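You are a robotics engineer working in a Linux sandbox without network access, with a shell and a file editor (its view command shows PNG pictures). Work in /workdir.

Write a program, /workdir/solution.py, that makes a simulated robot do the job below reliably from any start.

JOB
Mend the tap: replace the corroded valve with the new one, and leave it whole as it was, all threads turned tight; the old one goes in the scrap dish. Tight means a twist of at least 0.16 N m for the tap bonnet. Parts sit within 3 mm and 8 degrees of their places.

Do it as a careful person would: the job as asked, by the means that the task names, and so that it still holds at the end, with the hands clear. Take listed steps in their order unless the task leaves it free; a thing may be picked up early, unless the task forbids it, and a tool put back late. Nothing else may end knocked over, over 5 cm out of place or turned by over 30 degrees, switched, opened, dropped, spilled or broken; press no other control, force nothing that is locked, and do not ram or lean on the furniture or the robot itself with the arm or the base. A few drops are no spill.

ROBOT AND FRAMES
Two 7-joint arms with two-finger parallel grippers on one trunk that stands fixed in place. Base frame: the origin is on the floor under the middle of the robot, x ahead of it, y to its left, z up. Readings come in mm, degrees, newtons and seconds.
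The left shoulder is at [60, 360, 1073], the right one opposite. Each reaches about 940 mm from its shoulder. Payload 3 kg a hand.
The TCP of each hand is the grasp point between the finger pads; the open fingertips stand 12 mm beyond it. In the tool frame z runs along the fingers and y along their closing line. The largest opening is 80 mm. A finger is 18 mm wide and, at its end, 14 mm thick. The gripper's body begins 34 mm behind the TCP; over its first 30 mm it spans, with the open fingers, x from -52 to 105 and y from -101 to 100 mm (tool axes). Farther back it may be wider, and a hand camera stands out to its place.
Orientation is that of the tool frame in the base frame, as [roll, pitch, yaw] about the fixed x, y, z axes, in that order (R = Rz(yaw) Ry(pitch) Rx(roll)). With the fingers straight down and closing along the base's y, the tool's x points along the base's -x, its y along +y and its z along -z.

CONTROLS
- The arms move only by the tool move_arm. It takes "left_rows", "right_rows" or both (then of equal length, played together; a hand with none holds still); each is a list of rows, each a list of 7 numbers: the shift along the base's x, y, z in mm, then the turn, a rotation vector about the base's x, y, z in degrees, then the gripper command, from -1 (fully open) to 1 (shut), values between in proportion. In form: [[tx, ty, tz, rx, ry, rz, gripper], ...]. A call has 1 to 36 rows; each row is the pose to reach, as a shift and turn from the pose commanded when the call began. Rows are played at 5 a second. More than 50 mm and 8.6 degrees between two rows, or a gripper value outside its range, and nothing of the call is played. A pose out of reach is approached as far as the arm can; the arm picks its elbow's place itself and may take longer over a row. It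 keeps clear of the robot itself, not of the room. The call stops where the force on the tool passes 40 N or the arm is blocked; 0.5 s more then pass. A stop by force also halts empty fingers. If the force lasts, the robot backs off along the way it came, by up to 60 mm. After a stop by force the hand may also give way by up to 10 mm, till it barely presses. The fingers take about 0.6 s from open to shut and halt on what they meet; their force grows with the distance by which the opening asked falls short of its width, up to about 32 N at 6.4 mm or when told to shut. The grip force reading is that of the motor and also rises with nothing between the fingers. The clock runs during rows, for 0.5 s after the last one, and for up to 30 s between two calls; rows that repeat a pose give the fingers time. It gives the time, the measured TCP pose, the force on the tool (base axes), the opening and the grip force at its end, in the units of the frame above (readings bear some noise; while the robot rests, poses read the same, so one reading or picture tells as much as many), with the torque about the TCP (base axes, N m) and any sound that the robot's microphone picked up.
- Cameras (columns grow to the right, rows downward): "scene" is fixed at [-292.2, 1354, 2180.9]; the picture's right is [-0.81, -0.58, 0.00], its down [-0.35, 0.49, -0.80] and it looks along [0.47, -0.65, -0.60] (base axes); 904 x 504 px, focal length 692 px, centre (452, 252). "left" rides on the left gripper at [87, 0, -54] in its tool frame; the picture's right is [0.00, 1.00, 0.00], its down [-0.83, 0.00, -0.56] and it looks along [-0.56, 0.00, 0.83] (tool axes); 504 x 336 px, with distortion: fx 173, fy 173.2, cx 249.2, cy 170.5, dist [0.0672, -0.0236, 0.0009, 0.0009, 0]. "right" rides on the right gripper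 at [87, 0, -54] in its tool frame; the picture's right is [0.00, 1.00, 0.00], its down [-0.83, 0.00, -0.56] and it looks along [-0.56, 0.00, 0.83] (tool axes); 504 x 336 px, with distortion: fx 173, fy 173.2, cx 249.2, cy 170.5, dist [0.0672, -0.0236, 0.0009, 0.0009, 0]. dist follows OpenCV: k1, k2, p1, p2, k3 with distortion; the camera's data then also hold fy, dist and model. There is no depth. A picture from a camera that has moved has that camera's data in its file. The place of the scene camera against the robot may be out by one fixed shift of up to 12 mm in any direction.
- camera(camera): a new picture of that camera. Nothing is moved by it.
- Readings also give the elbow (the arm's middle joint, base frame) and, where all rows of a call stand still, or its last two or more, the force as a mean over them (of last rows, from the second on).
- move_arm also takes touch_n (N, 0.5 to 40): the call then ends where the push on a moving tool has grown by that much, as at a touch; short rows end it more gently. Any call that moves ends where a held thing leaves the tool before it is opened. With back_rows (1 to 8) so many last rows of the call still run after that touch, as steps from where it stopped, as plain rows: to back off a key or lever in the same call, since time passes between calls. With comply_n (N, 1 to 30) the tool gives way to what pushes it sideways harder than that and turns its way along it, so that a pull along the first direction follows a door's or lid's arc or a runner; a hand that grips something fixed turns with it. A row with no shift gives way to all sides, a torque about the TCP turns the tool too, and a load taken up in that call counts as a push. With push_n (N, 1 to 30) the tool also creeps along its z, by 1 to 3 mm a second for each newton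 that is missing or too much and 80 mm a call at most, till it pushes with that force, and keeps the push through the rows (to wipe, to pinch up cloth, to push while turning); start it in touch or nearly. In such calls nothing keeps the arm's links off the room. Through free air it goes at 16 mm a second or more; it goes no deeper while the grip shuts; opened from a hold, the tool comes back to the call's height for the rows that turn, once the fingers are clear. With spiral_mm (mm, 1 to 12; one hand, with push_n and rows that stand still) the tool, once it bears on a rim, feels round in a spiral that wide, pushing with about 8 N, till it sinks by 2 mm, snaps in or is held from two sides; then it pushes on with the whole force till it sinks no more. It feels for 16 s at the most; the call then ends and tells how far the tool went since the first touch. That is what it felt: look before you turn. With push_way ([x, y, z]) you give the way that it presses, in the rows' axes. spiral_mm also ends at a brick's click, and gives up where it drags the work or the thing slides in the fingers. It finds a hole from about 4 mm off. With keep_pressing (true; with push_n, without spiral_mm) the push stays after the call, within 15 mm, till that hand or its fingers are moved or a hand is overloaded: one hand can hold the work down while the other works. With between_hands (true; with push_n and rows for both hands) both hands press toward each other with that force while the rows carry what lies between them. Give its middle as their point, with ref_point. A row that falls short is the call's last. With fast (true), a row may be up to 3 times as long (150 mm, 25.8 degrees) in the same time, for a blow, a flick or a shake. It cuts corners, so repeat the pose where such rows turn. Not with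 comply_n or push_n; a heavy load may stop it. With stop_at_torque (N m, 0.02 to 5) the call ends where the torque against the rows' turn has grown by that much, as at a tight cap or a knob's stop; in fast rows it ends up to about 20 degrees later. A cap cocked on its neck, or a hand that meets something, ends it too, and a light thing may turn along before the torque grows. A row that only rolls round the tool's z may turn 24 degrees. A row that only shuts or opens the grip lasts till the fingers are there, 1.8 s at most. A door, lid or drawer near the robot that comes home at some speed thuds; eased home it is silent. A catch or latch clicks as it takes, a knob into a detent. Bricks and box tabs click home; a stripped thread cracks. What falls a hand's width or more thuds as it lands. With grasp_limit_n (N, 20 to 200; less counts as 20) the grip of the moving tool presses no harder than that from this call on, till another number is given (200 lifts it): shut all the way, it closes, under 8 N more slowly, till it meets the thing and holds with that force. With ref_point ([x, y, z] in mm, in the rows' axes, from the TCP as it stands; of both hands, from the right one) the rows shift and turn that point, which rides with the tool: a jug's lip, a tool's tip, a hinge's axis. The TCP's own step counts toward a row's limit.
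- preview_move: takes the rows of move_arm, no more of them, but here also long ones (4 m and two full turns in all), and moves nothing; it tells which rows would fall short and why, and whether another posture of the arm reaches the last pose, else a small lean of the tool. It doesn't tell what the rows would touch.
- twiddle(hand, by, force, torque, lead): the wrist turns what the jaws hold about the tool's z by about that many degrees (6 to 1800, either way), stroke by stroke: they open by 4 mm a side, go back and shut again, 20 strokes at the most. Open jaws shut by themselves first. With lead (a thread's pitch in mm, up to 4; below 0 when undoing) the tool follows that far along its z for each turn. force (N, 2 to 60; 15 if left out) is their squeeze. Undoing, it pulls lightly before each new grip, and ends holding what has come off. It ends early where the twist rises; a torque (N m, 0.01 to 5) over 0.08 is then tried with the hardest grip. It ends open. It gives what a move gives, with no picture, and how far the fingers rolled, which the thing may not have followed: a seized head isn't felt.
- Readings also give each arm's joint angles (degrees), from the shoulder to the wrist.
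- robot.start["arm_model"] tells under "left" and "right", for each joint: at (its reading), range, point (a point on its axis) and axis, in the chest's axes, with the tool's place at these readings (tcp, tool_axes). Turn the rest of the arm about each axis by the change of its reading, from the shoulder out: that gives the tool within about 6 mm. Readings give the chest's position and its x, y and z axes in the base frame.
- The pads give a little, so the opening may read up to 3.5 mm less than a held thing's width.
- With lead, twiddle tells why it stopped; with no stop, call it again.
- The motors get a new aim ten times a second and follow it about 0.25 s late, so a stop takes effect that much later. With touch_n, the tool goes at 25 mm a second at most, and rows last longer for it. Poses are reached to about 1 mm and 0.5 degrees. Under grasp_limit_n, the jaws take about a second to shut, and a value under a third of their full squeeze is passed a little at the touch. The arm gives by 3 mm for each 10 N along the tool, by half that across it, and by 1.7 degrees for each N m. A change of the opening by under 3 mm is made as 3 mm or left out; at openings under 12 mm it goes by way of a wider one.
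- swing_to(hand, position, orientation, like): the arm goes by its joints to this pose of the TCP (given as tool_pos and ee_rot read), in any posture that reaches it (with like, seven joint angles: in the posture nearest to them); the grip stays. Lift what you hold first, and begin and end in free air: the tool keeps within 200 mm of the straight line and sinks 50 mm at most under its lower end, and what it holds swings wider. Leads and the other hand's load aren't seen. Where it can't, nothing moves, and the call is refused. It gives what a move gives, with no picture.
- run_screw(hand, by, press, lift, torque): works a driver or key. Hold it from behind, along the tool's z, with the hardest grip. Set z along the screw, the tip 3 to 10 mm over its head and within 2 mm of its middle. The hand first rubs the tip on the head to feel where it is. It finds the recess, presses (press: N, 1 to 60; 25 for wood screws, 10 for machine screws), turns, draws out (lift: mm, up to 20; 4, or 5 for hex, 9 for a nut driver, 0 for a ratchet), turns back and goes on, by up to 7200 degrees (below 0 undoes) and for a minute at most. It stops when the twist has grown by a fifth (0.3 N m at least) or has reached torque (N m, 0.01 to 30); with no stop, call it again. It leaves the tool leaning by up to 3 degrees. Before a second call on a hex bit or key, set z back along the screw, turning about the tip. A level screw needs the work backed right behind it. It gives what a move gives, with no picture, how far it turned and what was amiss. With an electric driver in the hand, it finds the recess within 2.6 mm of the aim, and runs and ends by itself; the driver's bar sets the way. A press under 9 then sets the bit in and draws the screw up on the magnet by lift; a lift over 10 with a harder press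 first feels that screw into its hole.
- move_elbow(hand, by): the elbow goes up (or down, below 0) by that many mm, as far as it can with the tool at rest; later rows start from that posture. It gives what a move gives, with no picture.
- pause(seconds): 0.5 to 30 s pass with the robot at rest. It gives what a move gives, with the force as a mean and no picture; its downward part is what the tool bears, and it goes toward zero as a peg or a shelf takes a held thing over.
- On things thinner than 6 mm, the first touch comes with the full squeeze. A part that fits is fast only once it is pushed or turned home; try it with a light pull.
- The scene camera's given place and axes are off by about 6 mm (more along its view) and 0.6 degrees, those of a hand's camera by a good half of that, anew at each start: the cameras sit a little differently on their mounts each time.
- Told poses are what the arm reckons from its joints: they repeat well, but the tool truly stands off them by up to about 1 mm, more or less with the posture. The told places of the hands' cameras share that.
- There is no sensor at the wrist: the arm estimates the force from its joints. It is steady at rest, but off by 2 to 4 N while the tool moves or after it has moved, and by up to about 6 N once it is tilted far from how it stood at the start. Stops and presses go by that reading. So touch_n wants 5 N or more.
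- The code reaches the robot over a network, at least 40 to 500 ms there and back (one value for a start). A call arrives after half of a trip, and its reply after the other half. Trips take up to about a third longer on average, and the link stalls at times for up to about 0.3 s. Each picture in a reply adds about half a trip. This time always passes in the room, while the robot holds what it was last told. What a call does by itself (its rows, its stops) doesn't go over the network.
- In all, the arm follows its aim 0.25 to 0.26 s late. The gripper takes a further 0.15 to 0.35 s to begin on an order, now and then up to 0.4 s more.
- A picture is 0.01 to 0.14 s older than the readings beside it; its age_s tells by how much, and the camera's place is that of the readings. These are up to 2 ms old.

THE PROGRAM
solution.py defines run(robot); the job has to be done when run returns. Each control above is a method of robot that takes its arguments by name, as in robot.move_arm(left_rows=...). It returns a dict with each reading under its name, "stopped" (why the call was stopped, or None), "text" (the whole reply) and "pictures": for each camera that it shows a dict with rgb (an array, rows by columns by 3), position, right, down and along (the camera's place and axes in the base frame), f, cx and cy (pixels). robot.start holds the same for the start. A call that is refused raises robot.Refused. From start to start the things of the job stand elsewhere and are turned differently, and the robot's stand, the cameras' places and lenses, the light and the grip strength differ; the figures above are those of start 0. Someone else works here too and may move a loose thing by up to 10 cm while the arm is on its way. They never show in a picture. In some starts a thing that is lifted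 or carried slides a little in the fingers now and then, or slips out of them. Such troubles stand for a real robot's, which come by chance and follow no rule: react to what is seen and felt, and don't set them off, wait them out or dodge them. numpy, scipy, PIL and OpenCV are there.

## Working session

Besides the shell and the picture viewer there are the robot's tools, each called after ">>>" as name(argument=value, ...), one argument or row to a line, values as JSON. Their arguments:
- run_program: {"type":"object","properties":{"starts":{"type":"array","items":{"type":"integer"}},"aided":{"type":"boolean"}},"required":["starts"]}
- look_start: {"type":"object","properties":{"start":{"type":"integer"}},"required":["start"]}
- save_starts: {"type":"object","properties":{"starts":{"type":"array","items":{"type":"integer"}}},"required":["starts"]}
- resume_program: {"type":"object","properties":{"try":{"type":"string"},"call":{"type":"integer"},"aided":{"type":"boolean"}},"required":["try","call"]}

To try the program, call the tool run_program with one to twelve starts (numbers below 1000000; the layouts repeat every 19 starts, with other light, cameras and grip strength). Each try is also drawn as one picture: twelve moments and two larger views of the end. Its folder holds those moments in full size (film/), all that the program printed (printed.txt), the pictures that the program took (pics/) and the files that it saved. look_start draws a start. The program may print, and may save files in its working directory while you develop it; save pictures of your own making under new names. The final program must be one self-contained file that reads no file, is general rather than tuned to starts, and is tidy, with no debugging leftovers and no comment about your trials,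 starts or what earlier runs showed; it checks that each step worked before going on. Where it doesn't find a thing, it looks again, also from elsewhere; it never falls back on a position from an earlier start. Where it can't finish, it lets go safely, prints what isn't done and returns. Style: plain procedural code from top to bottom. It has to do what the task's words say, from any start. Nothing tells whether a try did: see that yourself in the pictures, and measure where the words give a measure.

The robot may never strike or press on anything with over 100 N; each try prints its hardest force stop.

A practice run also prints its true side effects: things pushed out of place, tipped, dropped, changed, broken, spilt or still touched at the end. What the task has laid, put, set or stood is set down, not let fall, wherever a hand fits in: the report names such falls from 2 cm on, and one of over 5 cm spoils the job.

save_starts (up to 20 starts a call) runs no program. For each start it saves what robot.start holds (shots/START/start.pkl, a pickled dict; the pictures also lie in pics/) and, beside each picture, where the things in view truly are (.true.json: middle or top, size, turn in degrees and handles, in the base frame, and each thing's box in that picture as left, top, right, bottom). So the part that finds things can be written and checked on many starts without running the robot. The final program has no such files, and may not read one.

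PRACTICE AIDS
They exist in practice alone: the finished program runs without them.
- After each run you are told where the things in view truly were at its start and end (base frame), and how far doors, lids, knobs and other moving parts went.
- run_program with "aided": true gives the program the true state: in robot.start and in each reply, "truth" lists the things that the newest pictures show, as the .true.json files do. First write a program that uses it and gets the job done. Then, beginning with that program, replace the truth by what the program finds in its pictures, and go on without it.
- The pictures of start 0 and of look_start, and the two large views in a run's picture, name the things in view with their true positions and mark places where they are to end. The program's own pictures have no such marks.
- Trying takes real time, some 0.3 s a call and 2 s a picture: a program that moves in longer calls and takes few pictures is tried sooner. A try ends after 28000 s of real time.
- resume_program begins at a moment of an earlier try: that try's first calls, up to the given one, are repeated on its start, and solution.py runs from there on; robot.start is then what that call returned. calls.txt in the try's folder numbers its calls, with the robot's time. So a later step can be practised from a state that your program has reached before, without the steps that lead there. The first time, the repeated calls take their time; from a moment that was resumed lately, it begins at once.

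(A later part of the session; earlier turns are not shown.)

View /workdir/dev/check046b.png

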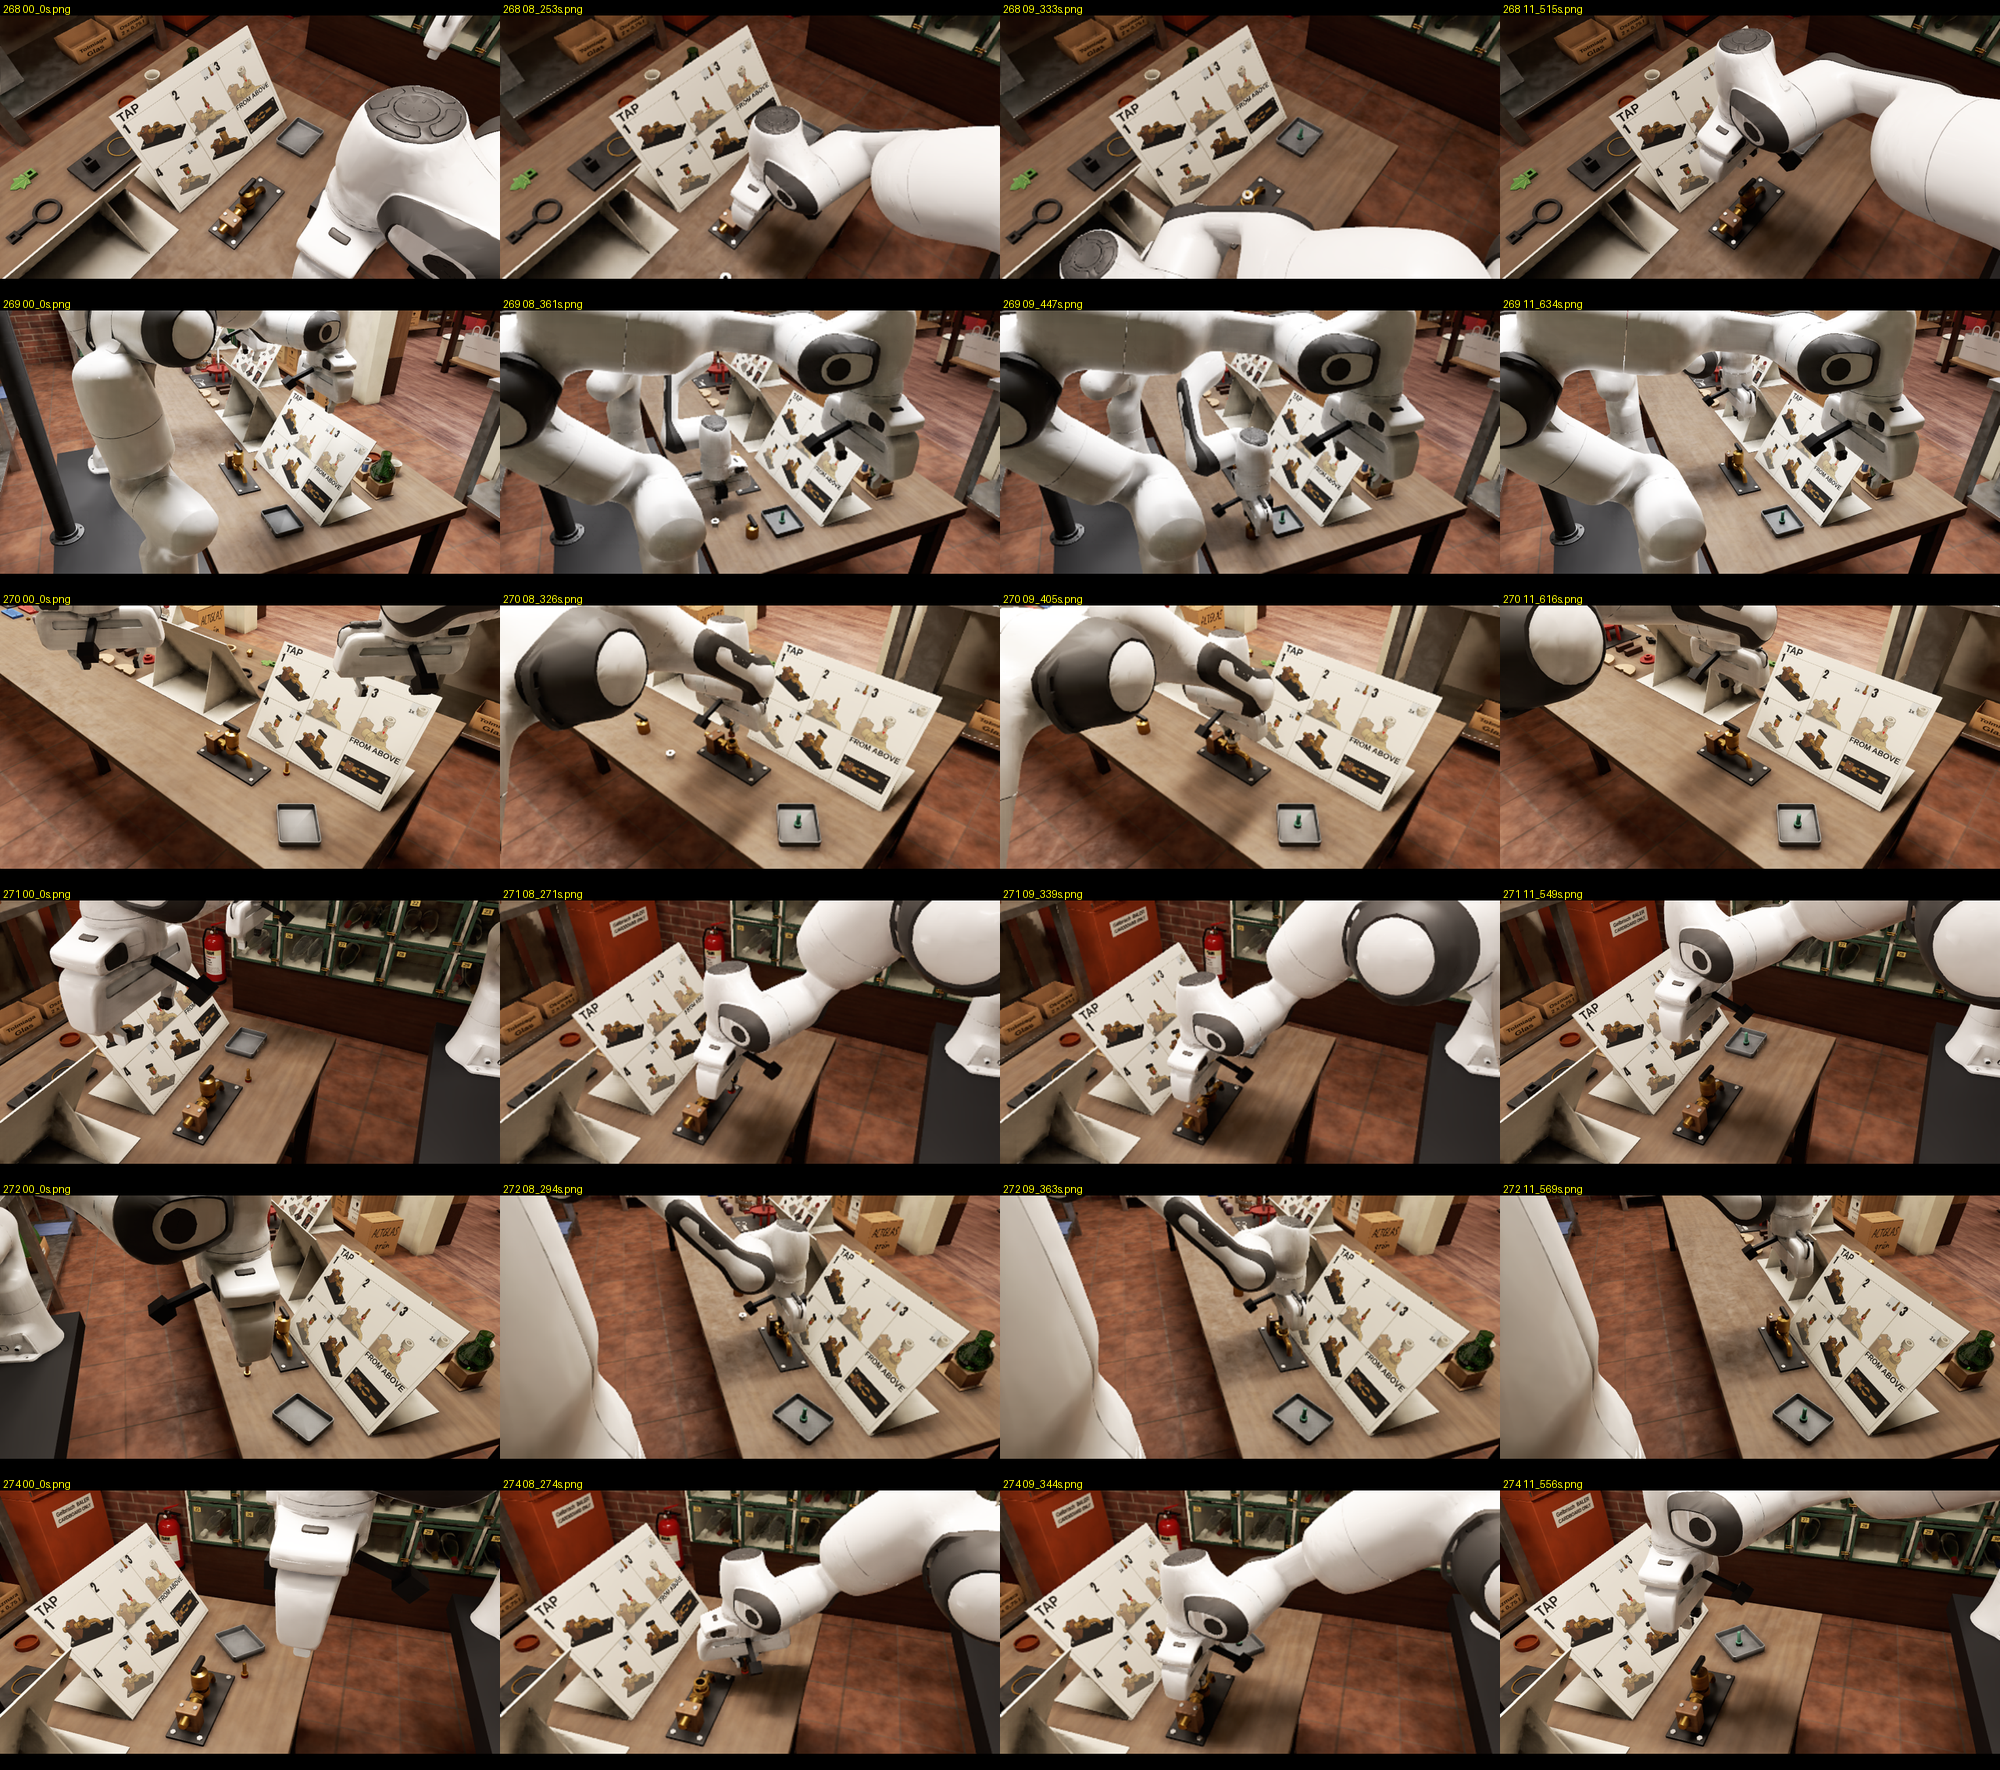

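```bash
cd /workdir; cp solution.py dev/final_v8.py; cat > solution.py <<'E'
def run(robot):
    r = robot.start
    print({k: r[k] for k in ('time', 'left_tool_pos', 'left_ee_rot', 'left_wrist_force', 'left_finger_gap', 'stopped')})
E
```

```text
(no output)
```

>>> resume_program(
  try="046_start276",
  call=278,
)

```text
start 276: the program ran to its end; ended at 399 s after 0 calls; force stops 1, the hardest at 40 N; side effects: ct bonnet is still touched; picture: runs/047_start276/film.png
truly, at the start (base frame, mm): new valve middle [733.0, 13.0, 762.0], turned 146.0 degrees; tap bonnet middle [680.0, 190.0, 842.0], turned -90.0 degrees; scrap top [710.0, -80.0, 744.0], turned -90.0 degrees; scrap dish middle [710.0, -80.0, 751.0], turned -90.0 degrees
truly, at the end (base frame, mm): new valve middle [680.0, 190.0, 820.0], turned 145.0 degrees; guide bush middle [681.0, 190.0, 820.0], turned -94.0 degrees; tap bonnet middle [635.0, 505.0, 772.0], turned -91.0 degrees; corroded valve middle [709.0, -81.0, 766.0], turned -105.0 degrees; scrap top [710.0, -80.0, 744.0], turned -90.0 degrees; siphon leaflet middle [871.0, 540.0, 873.0], turned 90.0 degrees; half-moon board middle [801.0, 835.0, 747.0], turned -90.0 degrees; ring arm middle [1060.0, 524.0, 746.0], turned 90.0 degrees
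{'time': 399.4, 'left_tool_pos': [634.9, 505.8, 799.1], 'left_ee_rot': [-179.9, -0.1, 89.1], 'left_wrist_force': [-0.6, -0.7, 1.5], 'left_finger_gap': 11.7, 'stopped': 'stopped in row 1 (left hand): the force on the tool passed its limit at 40 N (the readings are from after the stop); the commanded pose is now the measured one'}
```

```bash
cd /workdir; wc -l solution.py; cp dev/final_v8.py solution.py; md5sum solution.py runs/046_start268/solution.py runs/046_start279/solution.py; cat src/[0-9]_*.py | md5sum; python -c "import solution; print(solution.run)"; grep -c "pickle\|_LOG\|open(" solution.py; for r in runs/046_*; do echo "$(basename $r): $(tr '\n' ' ' < $r/printed.txt | cut -c1-170)"; done
```

```text
3 solution.py
71c85c07961305907abaf415c3c2dc6f  solution.py
71c85c07961305907abaf415c3c2dc6f  runs/046_start268/solution.py
71c85c07961305907abaf415c3c2dc6f  runs/046_start279/solution.py
71c85c07961305907abaf415c3c2dc6f  -
<function run at 0x7fb45da53ce0>
0
046_start268: The tap is mended. 
046_start269: Mishap: the guide bush is not felt where it is seen. The tap is mended. 
046_start270: The tap is mended. 
046_start271: The tap is mended. 
046_start272: The tap is mended. 
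046_start273: Mishap: the guide bush slipped out of the fingers. Mishap: the new valve slipped out of the fingers. The tap is mended. 
046_start274: The tap is mended. 
046_start275: Mishap: the guide bush slipped out of the fingers. The tap is mended. 
046_start276: Mishap: the hand did not get to its aim (stopped in row 1 (left hand): the force on the tool passed its limit at 40 N (the readings are from after the stop); the commande
046_start277: The tap is mended. 
046_start278: Mishap: the guide bush is not felt where it is seen. The tap is mended. 
046_start279: Mishap: the guide bush slipped out of the fingers. Mishap: the guide bush slipped out of the fingers. The tap is mended. 
```

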